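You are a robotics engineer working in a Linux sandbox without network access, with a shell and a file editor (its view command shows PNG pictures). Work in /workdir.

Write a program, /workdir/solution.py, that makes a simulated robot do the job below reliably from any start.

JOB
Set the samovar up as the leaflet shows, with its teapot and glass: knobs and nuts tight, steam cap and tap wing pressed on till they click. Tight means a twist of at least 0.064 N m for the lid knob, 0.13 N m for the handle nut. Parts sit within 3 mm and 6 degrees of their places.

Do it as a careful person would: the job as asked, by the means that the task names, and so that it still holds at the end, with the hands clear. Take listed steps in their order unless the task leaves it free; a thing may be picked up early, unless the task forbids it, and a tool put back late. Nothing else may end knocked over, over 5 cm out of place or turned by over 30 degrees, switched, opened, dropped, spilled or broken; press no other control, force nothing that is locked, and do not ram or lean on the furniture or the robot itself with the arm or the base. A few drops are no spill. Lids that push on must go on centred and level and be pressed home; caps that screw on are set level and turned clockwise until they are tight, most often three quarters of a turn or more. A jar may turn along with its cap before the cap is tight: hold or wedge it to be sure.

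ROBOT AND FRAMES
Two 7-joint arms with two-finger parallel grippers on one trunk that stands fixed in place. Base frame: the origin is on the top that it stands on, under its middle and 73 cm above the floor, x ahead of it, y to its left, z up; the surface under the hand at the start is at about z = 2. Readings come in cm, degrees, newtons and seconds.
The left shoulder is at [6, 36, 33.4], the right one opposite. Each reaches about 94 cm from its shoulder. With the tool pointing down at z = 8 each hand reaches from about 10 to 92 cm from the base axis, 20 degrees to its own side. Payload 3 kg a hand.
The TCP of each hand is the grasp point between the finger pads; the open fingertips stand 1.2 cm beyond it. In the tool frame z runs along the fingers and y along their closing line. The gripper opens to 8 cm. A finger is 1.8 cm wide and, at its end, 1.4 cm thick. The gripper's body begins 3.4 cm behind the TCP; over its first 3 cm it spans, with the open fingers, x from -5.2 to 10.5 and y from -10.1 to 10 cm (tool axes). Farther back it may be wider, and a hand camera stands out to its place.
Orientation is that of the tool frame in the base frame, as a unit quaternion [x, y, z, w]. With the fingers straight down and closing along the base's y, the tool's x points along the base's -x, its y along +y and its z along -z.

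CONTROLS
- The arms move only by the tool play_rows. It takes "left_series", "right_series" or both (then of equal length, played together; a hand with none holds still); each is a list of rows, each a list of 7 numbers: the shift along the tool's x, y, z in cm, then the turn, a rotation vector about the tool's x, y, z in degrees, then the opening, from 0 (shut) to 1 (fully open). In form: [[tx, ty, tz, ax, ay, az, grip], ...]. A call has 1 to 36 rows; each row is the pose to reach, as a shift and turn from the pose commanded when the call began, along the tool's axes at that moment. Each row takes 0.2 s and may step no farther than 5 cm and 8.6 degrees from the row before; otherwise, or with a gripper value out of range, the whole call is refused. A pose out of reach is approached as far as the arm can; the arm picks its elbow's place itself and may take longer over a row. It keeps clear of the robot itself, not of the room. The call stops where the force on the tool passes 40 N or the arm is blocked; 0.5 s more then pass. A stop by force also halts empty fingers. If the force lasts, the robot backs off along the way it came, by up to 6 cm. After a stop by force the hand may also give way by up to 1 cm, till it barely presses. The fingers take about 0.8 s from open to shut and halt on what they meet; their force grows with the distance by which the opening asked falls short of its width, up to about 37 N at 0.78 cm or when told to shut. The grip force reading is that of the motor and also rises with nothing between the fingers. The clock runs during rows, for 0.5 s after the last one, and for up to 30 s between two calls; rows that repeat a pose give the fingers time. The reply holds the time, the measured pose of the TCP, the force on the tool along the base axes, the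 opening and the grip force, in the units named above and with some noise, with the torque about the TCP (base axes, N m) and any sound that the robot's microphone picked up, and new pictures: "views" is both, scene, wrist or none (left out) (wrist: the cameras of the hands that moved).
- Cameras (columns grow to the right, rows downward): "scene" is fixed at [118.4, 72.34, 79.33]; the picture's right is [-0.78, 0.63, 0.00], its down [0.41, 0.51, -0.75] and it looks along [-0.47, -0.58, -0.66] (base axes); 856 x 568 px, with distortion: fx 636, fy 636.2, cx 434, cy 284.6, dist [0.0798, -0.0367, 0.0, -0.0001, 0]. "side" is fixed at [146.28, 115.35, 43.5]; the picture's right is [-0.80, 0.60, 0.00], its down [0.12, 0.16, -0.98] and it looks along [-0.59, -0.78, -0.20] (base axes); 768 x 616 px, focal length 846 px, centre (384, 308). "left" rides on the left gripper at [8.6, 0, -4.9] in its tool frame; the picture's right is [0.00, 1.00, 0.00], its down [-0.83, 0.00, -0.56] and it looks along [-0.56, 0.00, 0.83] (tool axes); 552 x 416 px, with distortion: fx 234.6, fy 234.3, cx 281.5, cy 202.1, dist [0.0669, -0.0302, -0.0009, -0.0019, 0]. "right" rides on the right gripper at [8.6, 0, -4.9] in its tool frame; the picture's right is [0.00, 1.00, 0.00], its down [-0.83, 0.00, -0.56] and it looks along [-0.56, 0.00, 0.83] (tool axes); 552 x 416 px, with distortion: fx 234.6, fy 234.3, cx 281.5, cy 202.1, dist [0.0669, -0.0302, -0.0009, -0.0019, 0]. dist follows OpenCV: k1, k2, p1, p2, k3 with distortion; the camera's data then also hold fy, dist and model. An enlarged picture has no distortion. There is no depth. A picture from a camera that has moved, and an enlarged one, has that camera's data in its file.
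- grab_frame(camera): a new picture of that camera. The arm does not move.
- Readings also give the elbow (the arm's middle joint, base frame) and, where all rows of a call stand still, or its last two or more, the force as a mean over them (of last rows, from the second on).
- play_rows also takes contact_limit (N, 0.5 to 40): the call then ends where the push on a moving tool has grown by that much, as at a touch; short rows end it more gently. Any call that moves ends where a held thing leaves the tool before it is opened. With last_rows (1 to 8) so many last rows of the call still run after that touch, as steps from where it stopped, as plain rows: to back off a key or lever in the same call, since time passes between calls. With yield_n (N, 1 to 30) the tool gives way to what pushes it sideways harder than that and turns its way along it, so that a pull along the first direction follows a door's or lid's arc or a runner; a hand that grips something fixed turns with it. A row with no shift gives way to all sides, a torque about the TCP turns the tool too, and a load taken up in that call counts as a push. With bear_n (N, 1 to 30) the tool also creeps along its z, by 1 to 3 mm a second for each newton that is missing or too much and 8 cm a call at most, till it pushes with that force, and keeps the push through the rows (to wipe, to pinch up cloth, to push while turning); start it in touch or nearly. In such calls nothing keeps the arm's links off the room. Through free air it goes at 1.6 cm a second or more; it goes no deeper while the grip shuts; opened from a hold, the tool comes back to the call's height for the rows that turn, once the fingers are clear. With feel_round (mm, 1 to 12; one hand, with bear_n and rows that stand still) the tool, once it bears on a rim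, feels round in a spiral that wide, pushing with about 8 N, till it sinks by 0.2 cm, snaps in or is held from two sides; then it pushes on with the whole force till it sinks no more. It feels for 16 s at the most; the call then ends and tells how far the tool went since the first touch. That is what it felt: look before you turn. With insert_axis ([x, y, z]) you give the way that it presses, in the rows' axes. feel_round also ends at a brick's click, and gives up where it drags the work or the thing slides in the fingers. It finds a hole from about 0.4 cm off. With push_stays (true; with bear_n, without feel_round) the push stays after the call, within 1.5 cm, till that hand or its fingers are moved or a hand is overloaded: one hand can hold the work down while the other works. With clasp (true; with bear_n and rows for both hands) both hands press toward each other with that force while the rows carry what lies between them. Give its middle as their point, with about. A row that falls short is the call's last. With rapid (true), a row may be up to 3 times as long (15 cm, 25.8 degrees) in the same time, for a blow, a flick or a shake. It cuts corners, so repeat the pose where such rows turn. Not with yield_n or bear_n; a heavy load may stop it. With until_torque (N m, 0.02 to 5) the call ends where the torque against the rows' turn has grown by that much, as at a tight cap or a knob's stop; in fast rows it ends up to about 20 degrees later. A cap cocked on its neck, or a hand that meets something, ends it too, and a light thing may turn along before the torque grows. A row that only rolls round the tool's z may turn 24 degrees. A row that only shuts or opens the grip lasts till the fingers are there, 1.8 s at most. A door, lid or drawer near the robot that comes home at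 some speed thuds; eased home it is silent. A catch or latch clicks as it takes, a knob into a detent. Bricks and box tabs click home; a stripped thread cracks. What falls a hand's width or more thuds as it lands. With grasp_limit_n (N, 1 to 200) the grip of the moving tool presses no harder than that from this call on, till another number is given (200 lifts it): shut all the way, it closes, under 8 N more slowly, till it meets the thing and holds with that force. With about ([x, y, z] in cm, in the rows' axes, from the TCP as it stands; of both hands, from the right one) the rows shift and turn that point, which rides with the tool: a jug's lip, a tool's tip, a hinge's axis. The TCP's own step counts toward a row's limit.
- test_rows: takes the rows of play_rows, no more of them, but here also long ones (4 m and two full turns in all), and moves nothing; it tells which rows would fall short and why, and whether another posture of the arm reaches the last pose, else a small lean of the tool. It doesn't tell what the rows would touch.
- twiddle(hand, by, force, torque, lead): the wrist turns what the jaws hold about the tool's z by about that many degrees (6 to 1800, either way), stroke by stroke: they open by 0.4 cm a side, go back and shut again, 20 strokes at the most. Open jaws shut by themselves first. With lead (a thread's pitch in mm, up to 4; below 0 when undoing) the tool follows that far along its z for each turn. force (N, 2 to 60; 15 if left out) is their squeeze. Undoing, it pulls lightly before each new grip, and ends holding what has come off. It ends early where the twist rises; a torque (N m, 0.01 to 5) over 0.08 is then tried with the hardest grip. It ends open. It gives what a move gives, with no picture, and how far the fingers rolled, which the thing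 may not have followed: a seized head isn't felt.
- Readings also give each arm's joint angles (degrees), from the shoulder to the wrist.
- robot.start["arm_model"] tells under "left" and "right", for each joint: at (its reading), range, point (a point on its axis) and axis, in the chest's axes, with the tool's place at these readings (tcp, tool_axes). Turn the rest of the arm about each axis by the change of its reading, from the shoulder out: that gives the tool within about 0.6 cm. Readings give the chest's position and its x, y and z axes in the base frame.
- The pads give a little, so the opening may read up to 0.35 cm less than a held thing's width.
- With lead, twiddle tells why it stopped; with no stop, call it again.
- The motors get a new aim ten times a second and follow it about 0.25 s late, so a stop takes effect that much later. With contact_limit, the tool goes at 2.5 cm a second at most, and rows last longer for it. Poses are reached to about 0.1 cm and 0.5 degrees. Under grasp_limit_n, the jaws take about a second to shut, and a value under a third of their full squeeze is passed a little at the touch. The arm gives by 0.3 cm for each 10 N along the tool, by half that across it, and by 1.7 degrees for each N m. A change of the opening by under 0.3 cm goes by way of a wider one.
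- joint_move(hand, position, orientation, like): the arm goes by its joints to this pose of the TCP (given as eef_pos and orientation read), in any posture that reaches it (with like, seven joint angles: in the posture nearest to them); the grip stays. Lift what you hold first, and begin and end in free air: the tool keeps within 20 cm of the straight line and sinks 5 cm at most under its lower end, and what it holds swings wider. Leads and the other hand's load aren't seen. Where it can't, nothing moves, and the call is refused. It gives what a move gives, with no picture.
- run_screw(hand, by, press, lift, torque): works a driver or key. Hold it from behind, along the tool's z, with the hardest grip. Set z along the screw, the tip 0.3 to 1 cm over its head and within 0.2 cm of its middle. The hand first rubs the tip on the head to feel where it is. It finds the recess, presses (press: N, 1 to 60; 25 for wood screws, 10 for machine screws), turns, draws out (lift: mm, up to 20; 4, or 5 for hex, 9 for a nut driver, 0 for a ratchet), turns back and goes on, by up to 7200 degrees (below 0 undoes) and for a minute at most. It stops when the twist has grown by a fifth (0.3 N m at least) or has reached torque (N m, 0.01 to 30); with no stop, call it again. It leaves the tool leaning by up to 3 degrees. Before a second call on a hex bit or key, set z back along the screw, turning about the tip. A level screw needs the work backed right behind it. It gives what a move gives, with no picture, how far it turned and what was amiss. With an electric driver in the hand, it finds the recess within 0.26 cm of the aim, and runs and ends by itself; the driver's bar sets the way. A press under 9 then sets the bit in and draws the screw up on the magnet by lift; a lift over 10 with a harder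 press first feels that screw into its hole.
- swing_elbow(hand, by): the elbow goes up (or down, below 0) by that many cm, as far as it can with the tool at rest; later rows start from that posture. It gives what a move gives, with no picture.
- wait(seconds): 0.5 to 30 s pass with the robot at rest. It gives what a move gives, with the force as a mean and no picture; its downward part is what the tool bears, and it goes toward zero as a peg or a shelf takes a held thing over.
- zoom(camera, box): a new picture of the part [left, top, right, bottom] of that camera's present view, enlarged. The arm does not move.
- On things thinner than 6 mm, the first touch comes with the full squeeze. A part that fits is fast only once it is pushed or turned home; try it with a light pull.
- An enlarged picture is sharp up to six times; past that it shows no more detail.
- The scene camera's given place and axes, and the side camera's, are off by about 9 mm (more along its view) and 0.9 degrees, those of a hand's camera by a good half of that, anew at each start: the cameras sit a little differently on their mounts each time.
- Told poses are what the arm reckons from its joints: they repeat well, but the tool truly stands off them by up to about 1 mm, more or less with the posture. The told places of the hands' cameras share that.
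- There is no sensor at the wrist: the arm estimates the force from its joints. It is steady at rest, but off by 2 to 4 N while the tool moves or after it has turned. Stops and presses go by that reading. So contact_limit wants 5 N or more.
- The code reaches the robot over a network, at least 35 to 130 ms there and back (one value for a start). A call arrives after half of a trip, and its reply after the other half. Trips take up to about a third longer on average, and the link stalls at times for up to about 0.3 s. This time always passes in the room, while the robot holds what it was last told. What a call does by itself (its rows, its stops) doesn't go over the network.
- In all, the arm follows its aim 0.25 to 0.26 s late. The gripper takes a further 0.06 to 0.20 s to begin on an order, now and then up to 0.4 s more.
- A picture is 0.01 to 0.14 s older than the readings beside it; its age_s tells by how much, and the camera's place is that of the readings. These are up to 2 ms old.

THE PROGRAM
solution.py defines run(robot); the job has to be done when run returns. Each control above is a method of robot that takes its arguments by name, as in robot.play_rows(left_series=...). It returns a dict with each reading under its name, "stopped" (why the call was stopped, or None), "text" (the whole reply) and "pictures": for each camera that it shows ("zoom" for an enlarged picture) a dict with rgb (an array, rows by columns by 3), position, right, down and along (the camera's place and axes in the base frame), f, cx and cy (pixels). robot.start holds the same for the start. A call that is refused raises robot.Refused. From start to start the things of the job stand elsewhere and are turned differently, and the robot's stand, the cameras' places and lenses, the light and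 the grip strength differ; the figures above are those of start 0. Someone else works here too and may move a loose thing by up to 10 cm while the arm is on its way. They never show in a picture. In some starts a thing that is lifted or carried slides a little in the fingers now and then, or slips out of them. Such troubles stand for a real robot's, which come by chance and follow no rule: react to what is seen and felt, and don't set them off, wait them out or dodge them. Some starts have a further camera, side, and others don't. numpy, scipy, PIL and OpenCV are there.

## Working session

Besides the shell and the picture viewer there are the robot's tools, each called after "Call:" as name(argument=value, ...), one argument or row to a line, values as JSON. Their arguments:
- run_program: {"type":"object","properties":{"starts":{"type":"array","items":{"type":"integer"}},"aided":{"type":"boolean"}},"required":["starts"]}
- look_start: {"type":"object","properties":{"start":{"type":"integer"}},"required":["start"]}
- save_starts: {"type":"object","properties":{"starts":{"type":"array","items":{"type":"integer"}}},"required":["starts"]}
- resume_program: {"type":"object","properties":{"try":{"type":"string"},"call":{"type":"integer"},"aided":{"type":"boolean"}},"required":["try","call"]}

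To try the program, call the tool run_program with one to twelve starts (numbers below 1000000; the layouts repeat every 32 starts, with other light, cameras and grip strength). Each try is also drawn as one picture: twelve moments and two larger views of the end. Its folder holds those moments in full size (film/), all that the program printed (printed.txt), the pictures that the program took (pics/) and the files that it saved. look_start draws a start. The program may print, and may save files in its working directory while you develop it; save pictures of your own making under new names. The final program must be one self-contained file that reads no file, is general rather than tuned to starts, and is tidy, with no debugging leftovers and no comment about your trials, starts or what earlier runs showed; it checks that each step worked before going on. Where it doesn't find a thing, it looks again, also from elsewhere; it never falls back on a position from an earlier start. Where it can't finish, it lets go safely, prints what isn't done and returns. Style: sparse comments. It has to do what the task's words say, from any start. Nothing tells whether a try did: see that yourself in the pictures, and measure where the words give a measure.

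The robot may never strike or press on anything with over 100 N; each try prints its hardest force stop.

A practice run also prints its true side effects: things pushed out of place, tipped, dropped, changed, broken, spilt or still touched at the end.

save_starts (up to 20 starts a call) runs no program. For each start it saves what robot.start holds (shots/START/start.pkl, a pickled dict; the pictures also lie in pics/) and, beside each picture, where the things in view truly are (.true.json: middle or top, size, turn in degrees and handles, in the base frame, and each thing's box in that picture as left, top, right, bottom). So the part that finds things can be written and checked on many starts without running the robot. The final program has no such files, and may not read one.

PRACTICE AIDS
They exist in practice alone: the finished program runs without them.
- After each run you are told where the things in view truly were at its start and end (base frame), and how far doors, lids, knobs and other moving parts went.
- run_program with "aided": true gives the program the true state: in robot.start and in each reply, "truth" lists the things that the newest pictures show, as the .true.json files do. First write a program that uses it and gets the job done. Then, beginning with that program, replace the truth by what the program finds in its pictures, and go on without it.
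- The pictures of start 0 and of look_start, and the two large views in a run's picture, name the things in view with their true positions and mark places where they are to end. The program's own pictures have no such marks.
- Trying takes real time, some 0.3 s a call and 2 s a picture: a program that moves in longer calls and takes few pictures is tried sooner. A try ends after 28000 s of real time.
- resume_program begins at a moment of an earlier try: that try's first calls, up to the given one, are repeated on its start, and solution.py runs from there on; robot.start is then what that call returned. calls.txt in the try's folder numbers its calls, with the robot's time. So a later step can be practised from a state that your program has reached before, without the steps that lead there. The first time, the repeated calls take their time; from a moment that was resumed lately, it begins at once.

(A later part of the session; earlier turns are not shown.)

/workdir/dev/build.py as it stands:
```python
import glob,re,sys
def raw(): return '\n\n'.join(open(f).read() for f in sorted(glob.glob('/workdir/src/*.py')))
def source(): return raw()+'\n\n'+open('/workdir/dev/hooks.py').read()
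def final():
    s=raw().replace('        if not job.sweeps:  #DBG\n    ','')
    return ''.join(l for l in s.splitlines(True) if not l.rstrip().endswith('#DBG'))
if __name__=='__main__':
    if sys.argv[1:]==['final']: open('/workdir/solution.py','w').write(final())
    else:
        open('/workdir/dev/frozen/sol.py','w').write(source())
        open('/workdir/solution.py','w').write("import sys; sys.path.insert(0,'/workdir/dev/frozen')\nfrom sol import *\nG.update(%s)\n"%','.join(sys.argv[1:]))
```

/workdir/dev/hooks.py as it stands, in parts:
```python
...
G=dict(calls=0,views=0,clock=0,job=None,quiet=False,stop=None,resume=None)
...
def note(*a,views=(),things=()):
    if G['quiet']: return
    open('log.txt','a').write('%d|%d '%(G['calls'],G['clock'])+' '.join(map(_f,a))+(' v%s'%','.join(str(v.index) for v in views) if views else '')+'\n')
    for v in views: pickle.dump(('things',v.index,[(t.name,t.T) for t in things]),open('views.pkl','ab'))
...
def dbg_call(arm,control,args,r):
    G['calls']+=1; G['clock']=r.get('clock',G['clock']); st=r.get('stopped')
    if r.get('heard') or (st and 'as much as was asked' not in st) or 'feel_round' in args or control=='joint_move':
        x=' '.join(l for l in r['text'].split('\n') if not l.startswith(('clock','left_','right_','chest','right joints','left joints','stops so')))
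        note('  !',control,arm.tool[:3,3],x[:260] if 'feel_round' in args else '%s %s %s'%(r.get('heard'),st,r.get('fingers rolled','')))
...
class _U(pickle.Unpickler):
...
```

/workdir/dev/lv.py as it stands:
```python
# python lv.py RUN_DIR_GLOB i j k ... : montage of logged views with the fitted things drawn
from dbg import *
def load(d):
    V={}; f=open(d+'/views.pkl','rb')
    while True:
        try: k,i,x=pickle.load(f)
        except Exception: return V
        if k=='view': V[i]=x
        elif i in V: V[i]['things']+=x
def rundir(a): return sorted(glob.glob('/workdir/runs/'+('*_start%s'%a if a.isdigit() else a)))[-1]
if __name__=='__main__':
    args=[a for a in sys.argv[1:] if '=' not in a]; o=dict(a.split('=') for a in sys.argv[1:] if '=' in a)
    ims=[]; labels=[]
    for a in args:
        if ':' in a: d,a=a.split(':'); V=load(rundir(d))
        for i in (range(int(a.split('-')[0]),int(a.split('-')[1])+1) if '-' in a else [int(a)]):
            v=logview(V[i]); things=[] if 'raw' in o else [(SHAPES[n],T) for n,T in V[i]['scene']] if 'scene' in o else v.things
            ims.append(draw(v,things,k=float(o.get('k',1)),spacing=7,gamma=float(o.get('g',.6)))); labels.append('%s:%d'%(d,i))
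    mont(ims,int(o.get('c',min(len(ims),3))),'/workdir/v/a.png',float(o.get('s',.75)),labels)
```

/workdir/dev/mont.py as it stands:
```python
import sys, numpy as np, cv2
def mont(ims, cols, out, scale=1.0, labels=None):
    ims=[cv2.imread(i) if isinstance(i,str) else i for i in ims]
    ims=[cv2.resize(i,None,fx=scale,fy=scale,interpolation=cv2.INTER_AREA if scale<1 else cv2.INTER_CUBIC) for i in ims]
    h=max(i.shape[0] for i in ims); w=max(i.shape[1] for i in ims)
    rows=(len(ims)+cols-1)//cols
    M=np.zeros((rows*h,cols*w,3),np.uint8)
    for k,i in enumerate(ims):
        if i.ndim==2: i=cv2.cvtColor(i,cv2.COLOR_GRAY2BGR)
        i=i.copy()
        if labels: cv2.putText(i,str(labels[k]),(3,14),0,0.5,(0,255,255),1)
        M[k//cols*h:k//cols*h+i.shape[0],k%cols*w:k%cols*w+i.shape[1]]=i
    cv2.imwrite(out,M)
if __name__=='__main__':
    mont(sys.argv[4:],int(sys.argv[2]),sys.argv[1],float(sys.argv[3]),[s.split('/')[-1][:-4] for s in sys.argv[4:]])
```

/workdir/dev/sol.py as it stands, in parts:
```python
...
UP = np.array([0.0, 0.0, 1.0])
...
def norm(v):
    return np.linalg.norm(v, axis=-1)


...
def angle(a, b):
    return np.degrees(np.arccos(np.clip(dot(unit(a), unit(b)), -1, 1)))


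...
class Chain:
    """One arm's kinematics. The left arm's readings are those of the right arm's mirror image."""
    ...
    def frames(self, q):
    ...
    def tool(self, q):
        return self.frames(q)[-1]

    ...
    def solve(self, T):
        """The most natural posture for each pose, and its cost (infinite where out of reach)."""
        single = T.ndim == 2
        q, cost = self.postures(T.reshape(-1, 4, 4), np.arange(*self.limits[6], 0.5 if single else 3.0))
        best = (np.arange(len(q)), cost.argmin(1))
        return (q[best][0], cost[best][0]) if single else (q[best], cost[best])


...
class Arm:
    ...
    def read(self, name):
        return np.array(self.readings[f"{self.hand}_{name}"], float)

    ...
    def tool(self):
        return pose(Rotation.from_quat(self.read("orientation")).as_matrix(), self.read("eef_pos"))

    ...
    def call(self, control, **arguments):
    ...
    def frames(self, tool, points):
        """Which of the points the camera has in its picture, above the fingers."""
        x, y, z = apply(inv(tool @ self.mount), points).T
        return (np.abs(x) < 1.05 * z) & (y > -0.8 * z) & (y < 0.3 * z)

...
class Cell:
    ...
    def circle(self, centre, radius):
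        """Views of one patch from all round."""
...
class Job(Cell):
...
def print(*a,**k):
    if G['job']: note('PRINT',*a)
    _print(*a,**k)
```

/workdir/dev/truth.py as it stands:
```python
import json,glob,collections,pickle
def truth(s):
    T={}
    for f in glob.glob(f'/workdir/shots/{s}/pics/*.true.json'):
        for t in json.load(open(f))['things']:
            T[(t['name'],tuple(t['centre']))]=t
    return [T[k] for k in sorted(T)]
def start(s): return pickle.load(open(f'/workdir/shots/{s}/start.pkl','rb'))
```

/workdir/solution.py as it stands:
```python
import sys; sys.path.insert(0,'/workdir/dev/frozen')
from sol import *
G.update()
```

```bash
cd /workdir; cat runs/016_start0/log.txt | cut -c1-230
```

```text
62|41 SCENE peg mat 0 (69,-24), cup mat 0 (70,36), body 69 (52,8), lid 90 (59,-25), tube 83 (67,-40), teapot 78 (62,43), potlid 91 (81,17), holder 75 (85,41), strainer 73 (47,31), crown 72 (83,28), glass 71 (74,35), grip 99 (50,-1
63|70 ==== STEP 0 tube
63|70 PLAN tube seat right cost 1.55 pitch 0 w 3.80 yaw 0 3 cpu 32
68|76 measure tube [0.15 0.00 -0.01 0.00 0.00 0.00] at [67.19 -39.75 1.99] tilt 0.08 sup [0.56 0.55] v40,41
71|81 took [-0.05 -0.00 0.02 0.23 0.23 0.34] sunk 0 gap -0.11 f [0.30 0.30 -2.00]
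76|89 mate body [0.01 -0.02 0.02] 0.00 sup 0.73 v42,43
77|89 hold [0.02 0.00 0.00 0.06 -0.15 -0.00] gap 3.69 sup 0.62 v44
80|97 lower [0.04 0.03 0.03 -0.05 -0.03 0.04] f [-1.00 -1.70 0.40] gap 3.69 True
85|101 measure tube [0.02 0.00 -0.11 0.00 0.00 -0.00] at [51.97 7.61 7.71] tilt 0.57 sup [0.65 0.69] v45,46
85|101 mate body [0.01 -0.01 -0.05] 0.10 sup 0.51 v45,46
85|101 VERIFY tube [0.01 -0.06 0.00]
86|103 ==== STEP 1 lid
86|103 PLAN lid seat right cost 1.75 pitch 0 w 4.80 yaw 6 -16 cpu 35
90|107 measure lid [0.07 -0.03 -0.03 -0.00 -0.00 -0.30] at [58.79 -25.20 2.77] tilt 0.19 sup [0.53 0.60] v47,48
94|114 PRINT the fingers were held up on their way to the lid; looking again
105|133 SCENE  LACKS [] cpu 36.53
105|133 PLAN lid seat right cost 1.74 pitch 0 w 4.80 yaw 46 23 cpu 36
109|137 measure lid [0.01 0.02 -0.06 0.00 -0.00 0.23] at [58.77 -25.19 2.74] tilt 0.32 sup [0.67 0.62] v53,54
112|143 took [0.03 0.03 -0.03 0.01 0.26 -0.30] sunk 0 gap 0.05 f [1.80 0.10 -1.20]
117|150 mate tube [-0.03 0.01 0.05] 0.00 sup 0.74 v55,56
118|150 hold [-0.01 -0.01 -0.02 -0.09 -0.23 -0.22] gap 4.85 sup 0.62 v57
121|158 lower [0.02 0.11 0.08 0.08 0.04 -0.05] f [0.10 -0.40 0.70] gap 4.85 True
126|163 measure lid [0.02 0.12 0.04 -0.00 -0.00 -0.15] at [51.98 7.74 17.73] tilt 0.38 sup [0.49 0.59] v58,59
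126|163 mate tube [0.01 0.02 -0.04] 0.00 sup 0.64 v58,59
126|163 VERIFY lid [0.10 0.08 0.19]
127|164 ==== STEP 2 cap
127|164 PLAN cap seat left cost 3.90 pitch -12 w 1.70 yaw -10 -156 cpu 41
132|176 measure cap [0.11 0.04 -0.04 0.00 -0.00 0.00] at [81.26 7.14 1.96] tilt 0.34 sup [0.64 0.70] v60,61
135|181 took [-0.02 -0.01 0.06 0.71 -0.16 0.42] sunk 0 gap -0.10 f [-1.10 -0.80 -0.80]
140|189 mate lid [-0.00 -0.01 0.13] 0.17 sup 0.58 v62,63
141|189 hold [-0.02 -0.01 -0.05 -0.06 -0.60 0.00] gap 1.60 sup 0.62 v64
144|194 lower [0.04 -0.02 0.08 -0.12 0.03 -0.39] f [-1.80 -0.50 0.10] gap 1.60 True
145|197   ! play_rows [56.53 7.23 20.65] snap stopped in row 10 (left hand): the force on the tool changed by as much as was asked; the commanded pose now lies on the row's line, as far along as the tool got 
145|197 press 15 [56.53 7.23 20.65] [-0.90 0.60 1.30]
150|201 measure cap [-0.04 0.05 -0.03 -0.00 -0.00 -0.00] at [56.41 7.20 19.03] tilt 0.69 sup [0.68 0.70] v65,66
150|201 mate lid [0.05 -0.06 -0.10] -0.00 sup 0.57 v65,66
150|201 VERIFY cap [0.04 0.07 0.00]
151|202 ==== STEP 3 knob
151|202 PLAN knob seat right cost 3.54 pitch 0 w 1.90 yaw 0 63 cpu 43
156|213 measure knob [0.05 0.07 0.03 0.00 -0.00 -0.00] at [82.40 -28.00 2.83] tilt 0.37 sup [0.69 0.69] v67,68
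159|218 took [-0.05 -0.07 0.02 -0.11 -0.11 0.16] sunk 0 gap -0.13 f [0.60 -0.60 0.80]
164|225 mate lid [0.03 0.04 -0.01] 0.22 sup 0.57 v69,70
165|225 hold [0.00 0.00 -0.02 -0.02 -0.76 0.00] gap 1.77 sup 0.68 v71
168|230 lower [0.01 0.01 0.31 0.10 0.32 0.05] f [-0.10 -1.50 1.80] gap 1.77 True
169|232 lower [-0.00 0.01 0.31 0.10 0.32 0.05] f [-0.40 -0.20 0.40] gap 1.77 True
202|402   ! twiddle [51.48 3.16 21.16] None the twist at the wrist rose to the torque asked for 9.0
204|416   ! twiddle [51.48 3.21 21.18] None the twist at the wrist rose to the torque asked for 2.0
204|416 tighten -55.00 15.00 rest 0.31 turned 1085.00 2
208|419 measure knob [-0.01 0.07 0.07 -0.00 0.00 0.00] at [51.48 3.09 19.02] tilt 0.56 sup [0.67 0.72] v72,73
208|419 mate lid [-0.15 -0.03 0.02] -0.00 sup 0.60 v72,73
208|419 VERIFY knob [0.09 0.05 0.00]
209|420 ==== STEP 4 knob
209|420 PLAN knob stage [68.00 -5.59 2.00] t0 right cost 2.85 pitch -15 w 1.90 yaw 50 90 cpu 44
213|425 measure knob [0.06 0.05 -0.01 0.00 0.00 0.00] at [83.34 -9.55 1.99] tilt 0.15 sup [0.71 0.73] v74,75
216|430 took [-0.00 0.04 0.00 -0.41 -0.05 0.44] sunk 0 gap -0.13 f [0.30 0.50 -1.30]
220|437 lower [-0.00 0.01 0.03 0.16 -0.17 0.38] f [1.30 -1.20 3.00] gap 1.77 False
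222|440 PLAN knob seat left cost 3.72 pitch 0 w 1.90 yaw -49 -86 cpu 47
227|451 measure knob [0.03 0.00 0.04 -0.00 0.00 -0.00] at [68.01 -5.57 2.04] tilt 0.64 sup [0.63 0.66] v76,77
230|456 took [0.08 -0.00 -0.01 0.00 -0.00 0.28] sunk 0 gap -0.13 f [0.20 -0.70 1.00]
235|462 mate lid [-0.11 0.05 0.08] 1.21 sup 0.57 v78,79
236|462 hold [0.00 0.00 -0.01 -0.10 -0.61 0.00] gap 1.77 sup 0.60 v80
239|467 lower [0.03 0.01 0.23 0.04 -0.12 0.23] f [0.40 1.10 0.70] gap 1.77 True
240|468 lower [0.02 0.02 0.23 0.04 -0.12 0.23] f [1.50 -0.50 0.50] gap 1.77 True
269|625   ! twiddle [52.27 12.39 21.21] None the twist at the wrist rose to the torque asked for 32.0
271|638   ! twiddle [52.34 12.42 21.25] None the twist at the wrist rose to the torque asked for 2.0
271|638 tighten -30.00 45.00 rest 0.23 turned 1062.00 2
275|641 measure knob [0.08 -0.29 -0.02 -0.00 0.00 0.00] at [52.47 12.06 19.03] tilt 0.34 sup [0.67 0.67] v81,82
275|641 mate lid [0.11 -0.23 -0.09] 0.00 sup 0.59 v81,82
275|641 VERIFY knob [0.09 0.07 0.00]
276|642 ==== STEP 5 grip
276|642 PLAN grip seat right cost 1.98 pitch 0 w 2.34 yaw 0 -66 cpu 50
281|653 measure grip [0.03 0.04 0.01 -0.00 -0.00 -0.00] at [73.17 -17.00 2.81] tilt 0.16 sup [0.60 0.71] v83,84
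284|658 took [-0.01 0.02 0.01 -0.11 -0.11 0.00] sunk 0 gap -0.15 f [-1.70 0.90 1.50]
289|664 mate body [-0.00 0.01 0.01] 0.03 sup 0.61 v85,86
290|664 hold [-0.01 0.00 -0.02 -0.11 -0.27 -0.00] gap 2.19 sup 0.73 v87
293|674 lower [0.02 -0.02 0.11 -0.00 0.26 0.02] f [-1.20 0.40 2.60] gap 2.19 True
294|675 lower [0.02 -0.01 0.10 -0.23 -0.02 0.02] f [-0.60 0.20 1.30] gap 2.19 True
299|679 measure grip [0.03 -0.02 0.08 -0.00 -0.00 -0.00] at [50.83 -2.56 13.82] tilt 0.09 sup [0.73 0.69] v88,89
299|679 mate body [-0.04 -0.01 0.02] 0.18 sup 0.67 v88,89
299|679 VERIFY grip [0.04 0.06 0.00]
300|681 ==== STEP 6 grip
300|681 PLAN grip seat right cost 2.23 pitch 6 w 2.34 yaw -70 43 cpu 54
304|686 measure grip [0.01 -0.02 0.04 -0.00 -0.00 0.00] at [49.90 -11.77 2.04] tilt 0.19 sup [0.64 0.73] v90,91
307|691 took [-0.05 -0.05 0.02 -0.28 0.21 0.17] sunk 0 gap -0.25 f [-1.30 -0.90 -1.30]
312|698 mate body [0.08 0.01 0.01] -0.17 sup 0.63 v92,93
313|698 hold [0.02 0.00 0.02 -0.03 -0.27 -0.00] gap 2.07 sup 0.73 v94
316|708 lower [-0.00 -0.08 0.07 -0.26 0.10 0.26] f [-0.90 0.10 0.70] gap 2.03 True
321|712 measure grip [-0.07 0.01 0.05 0.00 -0.00 -0.00] at [53.09 17.69 13.82] tilt 0.09 sup [0.70 0.74] v95,96
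321|712 mate body [0.03 0.03 -0.02] -0.07 sup 0.51 v95,96
321|712 VERIFY grip [0.09 0.07 0.00]
322|714 ==== STEP 7 nut
322|714 PLAN nut seat right cost 2.17 pitch 0 w 1.86 yaw 60 93 cpu 56
326|720 measure nut [0.16 0.10 -0.01 0.00 0.00 -0.00] at [85.90 -38.49 1.99] tilt 0.49 sup [0.61 0.67] v97,98
329|725 took [0.04 0.02 -0.04 0.26 0.02 0.16] sunk 0 gap -0.09 f [0.60 0.30 -0.60]
334|733 mate body [-0.02 -0.02 -0.01] 0.04 sup 0.45 v99,100
335|733 hold [0.02 0.00 0.04 0.04 0.43 -0.00] gap 1.77 sup 0.63 v101
338|738 lower [0.00 -0.03 0.70 0.26 -0.31 0.17] f [0.40 -1.30 0.50] gap 1.77 True
339|739 lower [0.00 -0.03 0.70 0.26 -0.31 0.17] f [-0.10 -0.30 0.60] gap 1.77 True
340|743   ! play_rows [50.81 -2.55 19.96] the right tool went since the first touch: [0.0, 0.0, -0.01] stopped in row 2 (right hand): it sank and bears again, or is held from two sides; the commanded pose is now the measured one
341|745 lower [0.00 -0.00 0.69 0.26 -0.30 0.08] f [0.00 0.00 0.50] gap 1.77 True
346|749 mate body [-0.06 0.04 -0.02] -0.15 sup 0.43 v102,103
347|749 hold [0.01 -0.00 0.00 -0.01 -0.35 -0.00] gap 1.77 sup 0.63 v104
350|754 lower [-0.02 -0.06 0.71 -0.19 0.29 0.16] f [0.50 0.40 1.00] gap 1.77 True
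351|755 lower [-0.02 -0.06 0.71 -0.19 0.29 0.16] f [0.00 -0.40 0.50] gap 1.77 True
352|760   ! play_rows [50.75 -2.54 19.96] the right tool went since the first touch: [-0.01, -0.02, -0.01] stopped in row 2 (right hand): it sank and bears again, or is held from two sides; the commanded pose is now the measured o
353|762 lower [-0.00 0.00 0.70 0.08 -0.36 0.16] f [0.20 -0.20 0.60] gap 1.77 True
358|766 mate body [-0.04 -0.01 -0.03] -0.15 sup 0.44 v105,106
359|766 hold [0.01 -0.00 0.01 -0.02 -0.51 0.00] gap 1.77 sup 0.62 v107
362|771 lower [-0.06 -0.04 0.72 -0.24 0.17 -0.18] f [-0.60 -2.80 0.00] gap 1.77 True
363|772 lower [-0.06 -0.05 0.71 -0.21 0.06 0.15] f [0.50 -1.50 0.40] gap 1.77 True
364|777   ! play_rows [50.67 -2.59 19.94] the right tool went since the first touch: [-0.01, -0.05, 0.0] stopped in row 2 (right hand): it sank and bears again, or is held from two sides; the commanded pose is now the measured one
365|779 lower [0.00 0.00 0.71 -0.13 -0.27 0.31] f [0.30 -0.60 0.00] gap 1.77 True
366|780 PRINT the nut does not go onto the body; looking again
371|790 lower [-0.02 0.04 0.01 0.13 -0.17 0.00] f [0.50 -1.40 0.30] gap 1.77 True
378|805   ! play_rows [59.00 -18.14 34.06] None stopped in row 29 (right hand): the arm was blocked (forearm on something outside); the commanded pose is now the measured one 
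378|805 PRINT Stopped: the right arm was stopped: stopped in row 29 (right hand): the arm was blocked (forearm on something outside); the commanded pose is now the measured one. Not done: nut, nut, spindle, wing, crown, teapot, st
379|806   ! play_rows [58.79 -18.11 34.09] None stopped in row 2 (right hand): the arm was blocked (forearm on something outside); the commanded pose is now the measured one 
```

View /workdir/runs/016_start0/film.png

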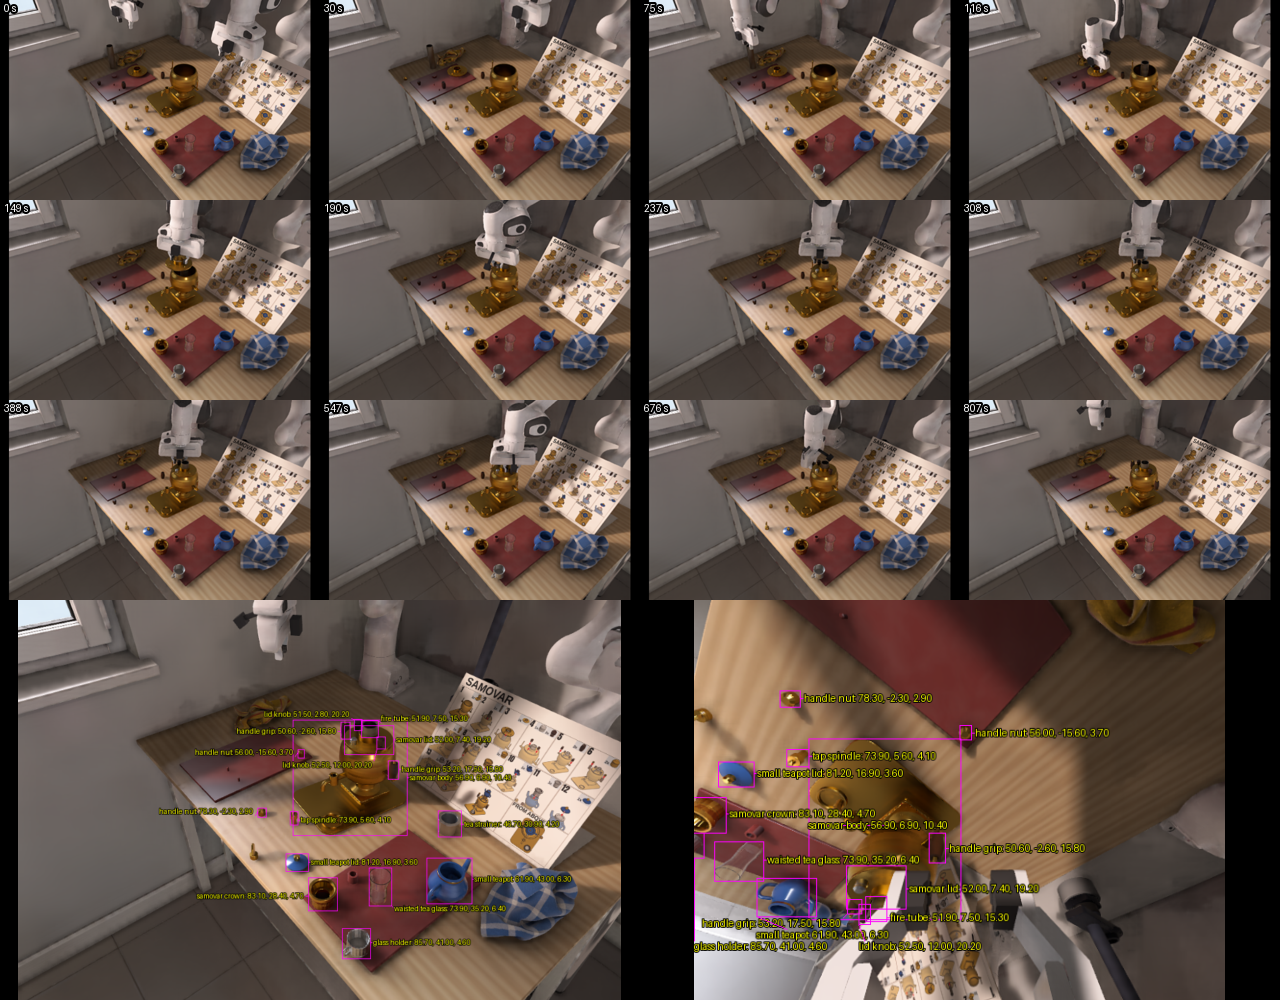

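```bash
cd /workdir; grep -v -e ' hold ' -e ' took ' -e ' measure ' runs/016_start23/log.txt | cut -c1-200; tail -5 runs/016_start0/calls.txt | cut -c1-400; ls runs/016_start0 runs/016_start0/film
```

```text
62|44 SCENE peg mat 0 (69,-24), cup mat 0 (69,34), body 60 (62,5), tube 100 (83,-38), lid 86 (54,-20), teapot 75 (59,36), potlid 98 (85,20), holder 84 (78,34), strainer 84 (86,10), crown 79 (48,9), gl
63|65 ==== STEP 0 tube
63|65 PLAN tube seat right cost 1.60 pitch 0 w 3.80 yaw -49 -50 cpu 26
76|85 mate body [0.01 -0.00 0.03] 0.00 sup 0.71 v42,43
80|93 lower [0.01 -0.01 -0.03 0.02 0.01 0.01] f [-0.30 0.80 2.00] gap 3.77 True
85|98 mate body [0.01 -0.01 -0.06] 0.07 sup 0.52 v45,46
85|98 VERIFY tube [0.05 0.02 0.00]
86|100 ==== STEP 1 lid
86|100 PLAN lid seat right cost 1.95 pitch 0 w 4.80 yaw -49 159 cpu 29
98|120 mate tube [-0.06 -0.00 -0.00] -0.00 sup 0.83 v49,50
102|129 lower [0.05 0.04 0.02 -0.16 -0.13 0.14] f [-2.00 0.00 1.60] gap 4.85 True
107|133 mate tube [-0.02 0.03 -0.05] -0.00 sup 0.60 v52,53
107|133 VERIFY lid [0.07 0.10 0.03]
108|135 ==== STEP 2 cap
108|135 PLAN cap seat right cost 2.98 pitch 0 w 1.70 yaw 180 179 cpu 32
120|153 mate lid [0.04 0.00 0.03] -0.18 sup 0.57 v56,57
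124|158 lower [-0.03 -0.02 0.18 0.24 -0.29 0.44] f [-0.80 -1.90 1.90] gap 1.59 True
125|160 lower [0.05 0.06 0.16 0.13 -0.06 -0.13] f [0.80 1.50 -1.30] gap 1.59 True
126|163   ! play_rows [66.53 5.27 20.78] snap stopped in row 11 (right hand): the force on the tool changed by as much as was asked; the commanded pose now lies on the row's line, as far along as the 
126|163 press 15 [66.53 5.27 20.78] [-2.20 -0.60 1.20]
131|167 mate lid [0.06 -0.04 -0.03] 0.00 sup 0.59 v59,60
131|167 VERIFY cap [0.01 0.05 0.00]
132|168 ==== STEP 3 knob
132|168 PLAN knob seat right cost 3.55 pitch 0 w 1.90 yaw 180 109 cpu 36
144|188 mate lid [0.04 -0.01 0.05] -0.10 sup 0.62 v63,64
148|193 lower [-0.03 0.02 0.24 -0.11 0.11 0.19] f [1.00 1.00 2.90] gap 1.78 True
149|194 lower [-0.04 0.01 0.24 -0.08 0.27 0.10] f [-0.50 0.30 0.20] gap 1.78 True
180|357   ! twiddle [62.05 0.68 21.03] None the twist at the wrist rose to the torque asked for 32.0
182|371   ! twiddle [62.07 0.71 21.04] None the twist at the wrist rose to the torque asked for 18.0
182|371 tighten -15.00 55.00 rest 0.24 turned 1085.00 2
186|374 mate lid [-0.21 0.14 -0.05] 0.00 sup 0.64 v66,67
186|374 VERIFY knob [0.16 0.07 0.00]
187|376 ==== STEP 4 knob
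187|376 PLAN knob seat left cost 3.54 pitch 0 w 1.90 yaw -29 -70 cpu 39
200|399 mate lid [-0.14 -0.13 0.01] 1.06 sup 0.58 v70,71
204|404 lower [0.07 -0.05 0.32 0.09 0.24 -0.19] f [-0.30 0.90 1.70] gap 1.78 True
205|405 lower [0.04 -0.03 0.32 0.02 -0.23 0.22] f [-0.10 -0.60 0.30] gap 1.78 True
236|569   ! twiddle [61.89 9.90 21.17] None the twist at the wrist rose to the torque asked for 39.0
238|583   ! twiddle [61.82 9.89 21.23] None the twist at the wrist rose to the torque asked for 2.0
238|583 tighten -15.00 55.00 rest 0.32 turned 1084.00 2
242|586 mate lid [0.09 -0.21 0.02] -0.00 sup 0.58 v73,74
242|586 VERIFY knob [0.02 0.06 0.00]
243|587 ==== STEP 5 grip
243|587 PLAN grip seat right cost 1.94 pitch 0 w 2.34 yaw 0 -60 cpu 41
256|608 mate body [-0.01 0.07 0.02] -0.14 sup 0.60 v77,78
260|618 lower [0.00 -0.00 0.07 -0.04 0.23 0.02] f [-1.60 0.20 2.20] gap 2.18 True
265|622 mate body [0.00 -0.02 0.03] 0.01 sup 0.70 v80,81
265|622 VERIFY grip [0.04 0.05 0.00]
266|624 ==== STEP 6 grip
266|624 PLAN grip seat right cost 2.19 pitch 6 w 2.34 yaw -59 59 cpu 45
278|642 mate body [-0.06 0.02 -0.01] 0.08 sup 0.60 v84,85
282|652 lower [-0.02 -0.04 0.04 -0.28 0.15 -0.34] f [-1.80 -0.30 1.20] gap 2.04 True
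287|656 mate body [0.02 -0.01 0.00] 0.02 sup 0.49 v87,88
287|656 VERIFY grip [0.05 0.01 0.00]
288|658 ==== STEP 7 nut
288|658 PLAN nut seat right cost 2.18 pitch 0 w 1.86 yaw 60 49 cpu 48
300|676 mate body [-0.02 0.02 -0.08] 0.13 sup 0.51 v91,92
304|682 lower [0.02 -0.02 0.78 -0.01 -0.09 0.10] f [1.40 -0.90 0.40] gap 1.78 True
305|683 lower [0.02 -0.02 0.78 -0.01 -0.09 0.10] f [0.60 -0.30 0.20] gap 1.78 True
306|687   ! play_rows [62.00 -4.87 19.89] the right tool went since the first touch: [0.03, 0.03, -0.05] stopped in row 2 (right hand): it sank and bears again, or is held from two sides; the commande
307|689 lower [-0.00 0.01 0.73 0.38 -0.24 0.10] f [-0.20 0.10 1.00] gap 1.78 True
308|690 short [0.08 0.19 0.99 -0.14 0.31 -0.10] [10.50 24.70 20.80 104.60 -10.70 53.40 -13.80]
310|693   ! play_rows [67.57 1.19 24.82] None stopped in row 5 (right hand): the held thing left the tool; the commanded pose is now the measured one 
310|693 PRINT the right arm was stopped: stopped in row 5 (right hand): the held thing left the tool; the commanded pose is now the measured one; looking again
323|720 SCENE  LACKS [] cpu 49.77
323|720 PLAN nut seat right cost 2.18 pitch 0 w 1.86 yaw 40 30 cpu 51
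327|725 PRINT the nut is not where it was; looking again
340|752 SCENE  LACKS [] cpu 52.23
340|752 PLAN nut seat right cost 2.18 pitch 0 w 1.86 yaw 50 50 cpu 54
344|757 PRINT the nut is not where it was; looking again
348|765   ! play_rows [47.33 -33.04 39.85] None stopped in row 11 (right hand): the arm was blocked; the commanded pose is now the measured one 
348|765 PRINT Stopped: the right arm was stopped: stopped in row 11 (right hand): the arm was blocked; the commanded pose is now the measured one. Not done: nut, nut, spindle, wing, crown, teapot, str
349|767   ! play_rows [44.47 -37.67 40.81] None stopped in row 4 (right hand): the arm was blocked (forearm on something outside); the commanded pose is now the measured one 
375 797.5 s zoom
376 799.5 s play_rows
377 799.6 s zoom
378 805.9 s play_rows
379 806.8 s play_rows
runs/016_start0:
calls.txt
film
film.png
log.txt
pics
printed.txt
solution.py
state0.pkl
state1.pkl
state2.pkl
state3.pkl
state4.pkl
state5.pkl
state6.pkl
state7.pkl
views.pkl

runs/016_start0/film:
00_0s.png
01_30s.png
02_75s.png
03_116s.png
04_149s.png
05_190s.png
06_237s.png
07_308s.png
08_388s.png
09_547s.png
10_676s.png
11_807s.png
```

View /workdir/runs/016_start23/film.png

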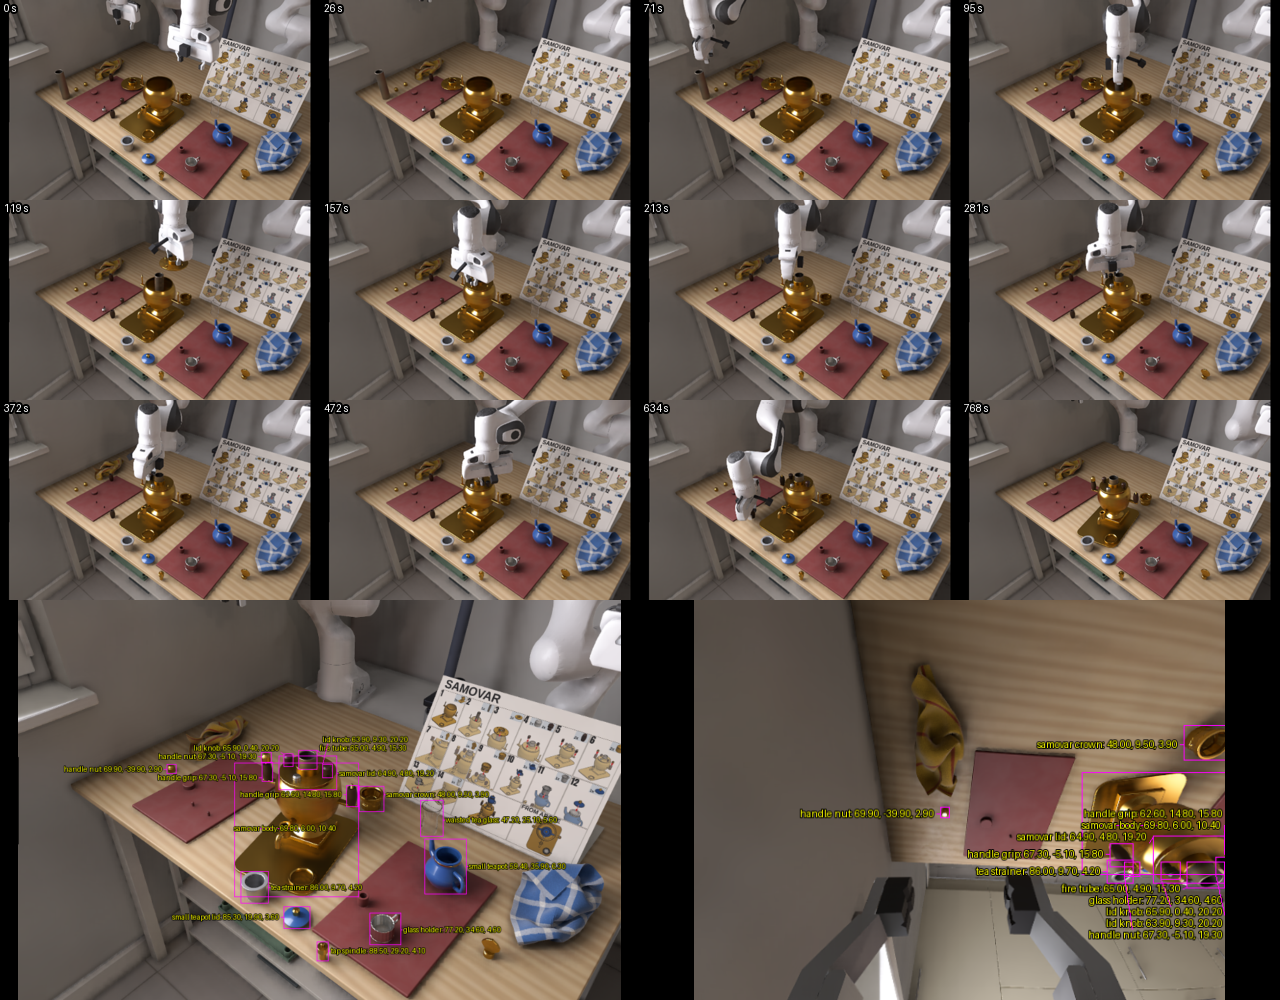

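```bash
cd /workdir; python - <<'E'
p='dev/hooks.py'; s=open(p).read()
s=s.replace("""    if r.get('heard') or""","""    open('joints.txt','a').write(' '.join(map(str,[G['calls'],int(arm.side),G['clock'],*arm.read('joint angles'),*arm.read('elbow'),*arm.force,arm.gap]))+'\\n')
    if r.get('heard') or""")
open(p,'w').write(s)
E
cd dev; python build.py; cat >> ../solution.py <<'E'
def run(robot):
    job=Job(robot); G['job']=job
    job.scene=_load(robot).scene
    import sol
    def play(self,poses,**o):
        for k in range(0,len(poses),6): r=_play(self,poses[k:k+6],**o)
        return r
    _play=Arm.play
    Arm.view=lambda self,*a,**k: None
    for c in ([56,-15.6,3],[67,-5,3],[80,-30,3],[50,-35,3],[60,30,3]):
        note('circle',c)
        try: job.circle(np.array(c,float),15)
        except Trouble as e:
            note(str(e))
            r=job.arms[0].call('swing_elbow',hand='right',by=30); note(r['text'][:300])
def _load(robot):
    import sol
    G['robot']=robot
    return sol._U(open('/workdir/runs/016_start0/state0.pkl','rb')).load()[0]
E
```

```text
(no output)
```

Call:
run_program(
  starts=[0],
)

```text
start 0: the program ran to its end; ended at 86 s after 24 calls; force stops 0; side effects: none; picture: runs/017_start0/film.png
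truly, at the start (base frame, cm): samovar body middle [56.9, 7.1, 10.4], turned 84.0 degrees; fire tube middle [67.2, -39.7, 9.5], turned 12.0 degrees; samovar lid middle [58.8, -25.2, 4.2], turned 107.0 degrees; handle grip middle [73.2, -17.0, 4.8], turned 94.0 degrees; handle grip middle [49.9, -11.7, 4.0], turned -42.0 degrees; samovar crown middle [83.1, 28.4, 4.7], turned -75.0 degrees; tap spindle middle [73.9, 5.6, 4.1], turned 99.0 degrees; small teapot middle [61.9, 43.0, 6.3], turned 2.0 degrees; tea strainer middle [46.7, 30.9, 4.2], turned -178.0 degrees; small teapot lid middle [81.2, 16.9, 3.6], turned -163.0 degrees; glass holder middle [85.7, 41.0, 4.6], turned 4.0 degrees; waisted tea glass middle [73.9, 35.2, 6.4], turned -166.0 degrees; lid knob middle [83.4, -9.5, 3.2], turned -57.0 degrees; handle nut middle [85.9, -38.5, 2.9], turned 165.0 degrees; lid knob middle [82.4, -28.0, 4.0], turned 68.0 degrees; handle nut middle [78.3, -2.3, 2.9], turned -45.0 degrees
truly, at the end (base frame, cm): samovar body middle [56.9, 7.1, 10.4], turned 84.0 degrees; fire tube middle [67.2, -39.7, 9.5], turned 12.0 degrees; samovar lid middle [58.8, -25.2, 4.2], turned 107.0 degrees; handle grip middle [73.2, -17.0, 4.8], turned 94.0 degrees; handle grip middle [49.9, -11.7, 4.0], turned -42.0 degrees; samovar crown middle [83.1, 28.4, 4.7], turned -75.0 degrees; tap spindle middle [73.9, 5.6, 4.1], turned 99.0 degrees; small teapot middle [61.9, 43.0, 6.3], turned 2.0 degrees; tea strainer middle [46.7, 30.9, 4.2], turned -178.0 degrees; small teapot lid middle [81.2, 16.9, 3.6], turned -163.0 degrees; glass holder middle [85.7, 41.0, 4.6], turned 4.0 degrees; waisted tea glass middle [73.9, 35.2, 6.4], turned -166.0 degrees; lid knob middle [83.4, -9.5,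 3.2], turned -57.0 degrees; handle nut middle [85.9, -38.5, 2.9], turned 165.0 degrees; lid knob middle [82.4, -28.0, 4.0], turned 68.0 degrees; handle nut middle [78.3, -2.3, 2.9], turned -45.0 degrees
```

```bash
cd /workdir; cat > dev/jv.py <<'E'
from lv import *
d=rundir(sys.argv[1]); A=np.loadtxt(d+'/joints.txt'); st=start(0); C={-1:Chain('right',st),1:Chain('left',st)}
a,b=map(int,sys.argv[2:4]); thr=float(sys.argv[4]) if len(sys.argv)>4 else 0
for r in A:
    if a<=r[0]<=b:
        c=C[r[1]]; q=r[3:10]; T=c.tool(q); n,cost=c.solve(T); e=c.frames(n)[1]
        if norm(e-r[10:13])>=thr: print(int(r[0]),'RL'[int(r[1]>0)],T[:3,3].round().astype(int),'lean',int(angle(T[:3,2],-UP)),q.round().astype(int),'nat',n.round().astype(int),'elb',r[10:13].round().astype(int),(r[10:13]-e).round().astype(int))
E
cat runs/017_start0/log.txt | cut -c1-250; cd dev; python jv.py 0 0 100; python -c "
from dbg import *
print(Chain('right',start(0)).limits.T, Chain('left',start(0)).limits.T)"
```

```text
0|0 circle [56, -15.6, 3]
5|15 circle [67, -5, 3]
11|37 circle [80, -30, 3]
15|53 circle [50, -35, 3]
19|68 circle [60, 30, 3]
1 L [42 56 42] lean 0 [ -8 -28 -18 132  -9  75 -21] nat [-29 -27   0 133   0  74 -29] elb [-2 37 65] [-2  5  0]
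2 R [ 53 -13  34] lean 0 [ 16  -4  11 122   0  62  71] nat [ 25  -4   2 122   0  62  72] elb [ 11 -33  66] [0 0 0]
3 R [ 65 -14  33] lean 17 [12 24  6 83  7 87 97] nat [15 24  2 83  8 87 96] elb [ 26 -31  59] [0 0 0]
4 R [ 60 -18  34] lean 4 [  -3    7   23  108   -4   70 -100] nat [  21    7   -2  108   -1   70 -102] elb [ 18 -33  64] [ 0 -1  0]
5 R [ 53 -19  34] lean 0 [ -3 -10  22 128   5  61 -28] nat [ 21  -9  -1 128   0  61 -25] elb [  8 -33  66] [-1  2  0]
6 R [ 42 -42  42] lean 0 [-19 -36   8 139   5  76 -14] nat [ -9 -36   0 139   0  76 -10] elb [ -5 -31  64] [1 3 0]
7 L [64 -2 34] lean 0 [23 26 13 82 -6 72 -8] nat [ 32  26   1  82   0  72 -12] elb [25 26 58] [1 1 0]
8 L [70 -2 34] lean 0 [ 16  42  24  58 -16  83 -98] nat [  31   40    0   58    1   82 -105] elb [31 25 52] [2 3 0]
9 L [42 56 42] lean 0 [-26 -27  -3 133  -1  74 -28] nat [-29 -27   0 133   0  74 -29] elb [-1 33 65] [0 1 0]
10 R [70 -8 34] lean 0 [   7   30   22   78  -10   75 -106] nat [  23   28    0   78    1   75 -112] elb [ 28 -30  57] [ 1 -3  0]
11 R [64 -8 34] lean 0 [ 16  16  12  96  -4  68 -17] nat [ 27  16  -1  96   0  68 -19] elb [ 21 -30  62] [ 1 -1  0]
12 R [ 77 -27  34] lean 0 [11 31 -5 73  2 76 51] nat [ 8 31 -1 73  0 76 52] elb [ 29 -32  56] [0 1 0]
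13 R [ 82 -24  34] lean 8 [  -3   45   26   55  -27   82 -179] nat [  11   42    0   56   -8   79 -186] elb [ 34 -34  51] [ 1 -3 -1]
14 R [ 82 -34  34] lean 4 [ -12   44   22   55  -12   81 -143] nat [   0   42    1   55    3   80 -148] elb [ 34 -39  51] [ 0 -3  0]
15 R [ 77 -33  34] lean 0 [ -5  30  10  76  -5  74 -40] nat [  3  29   0  76   1  74 -43] elb [ 29 -37  57] [ 0 -2  0]
16 R [ 47 -32  34] lean 0 [ -5 -25  10 143   4  62  47] nat [  6 -25   0 143   0  62  51] elb [  0 -34  66] [0 2 0]
17 R [ 59 -34  33] lean 17 [ -9   8  10 106   4  83  80] nat [  0   8   1 106   5  83  80] elb [ 18 -37  64] [ 0 -1  0]
18 R [ 53 -38  34] lean 0 [  -4  -13    2  132    1   62 -138] nat [  -2  -13    0  132    0   62 -138] elb [  7 -36  66] [0 0 0]
19 R [ 47 -38  34] lean 0 [-18 -26  13 143   7  62 -54] nat [ -4 -25   1 143   0  61 -48] elb [  0 -32  65] [0 3 0]
20 R [ 42 -42  42] lean 0 [-29 -37  15 139   9  77 -18] nat [ -9 -35   0 139   0  76  -9] elb [ -4 -28  64] [1 6 0]
21 L [57 33 34] lean 0 [ -7  -7  10 125   2  61 -43] nat [  2  -7   1 125   1  61 -42] elb [10 35 66] [ 0 -1  0]
22 L [63 33 34] lean 0 [  -5    4    8  112    0   64 -132] nat [   2    4    1  112    0   64 -132] elb [16 36 64] [0 0 0]
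23 L [61 24 34] lean 8 [   0    2   14  116  -10   60 -178] nat [  25    2  -11  116   -9   60 -179] elb [15 34 65] [0 0 0]
24 L [57 27 34] lean 0 [ -4  -6  14 124   1  62  54] nat [  7  -6   3 124   0  61  56] elb [11 34 66] [ 0 -1  0]
[[-164.  -99. -164.    6. -164.  -33. -209.]
 [ 164.   99.  164.  174.  164.  179.  119.]] [[-164.  -99. -164.    6. -164.  -33. -209.]
 [ 164.   99.  164.  174.  164.  179.  119.]]
```

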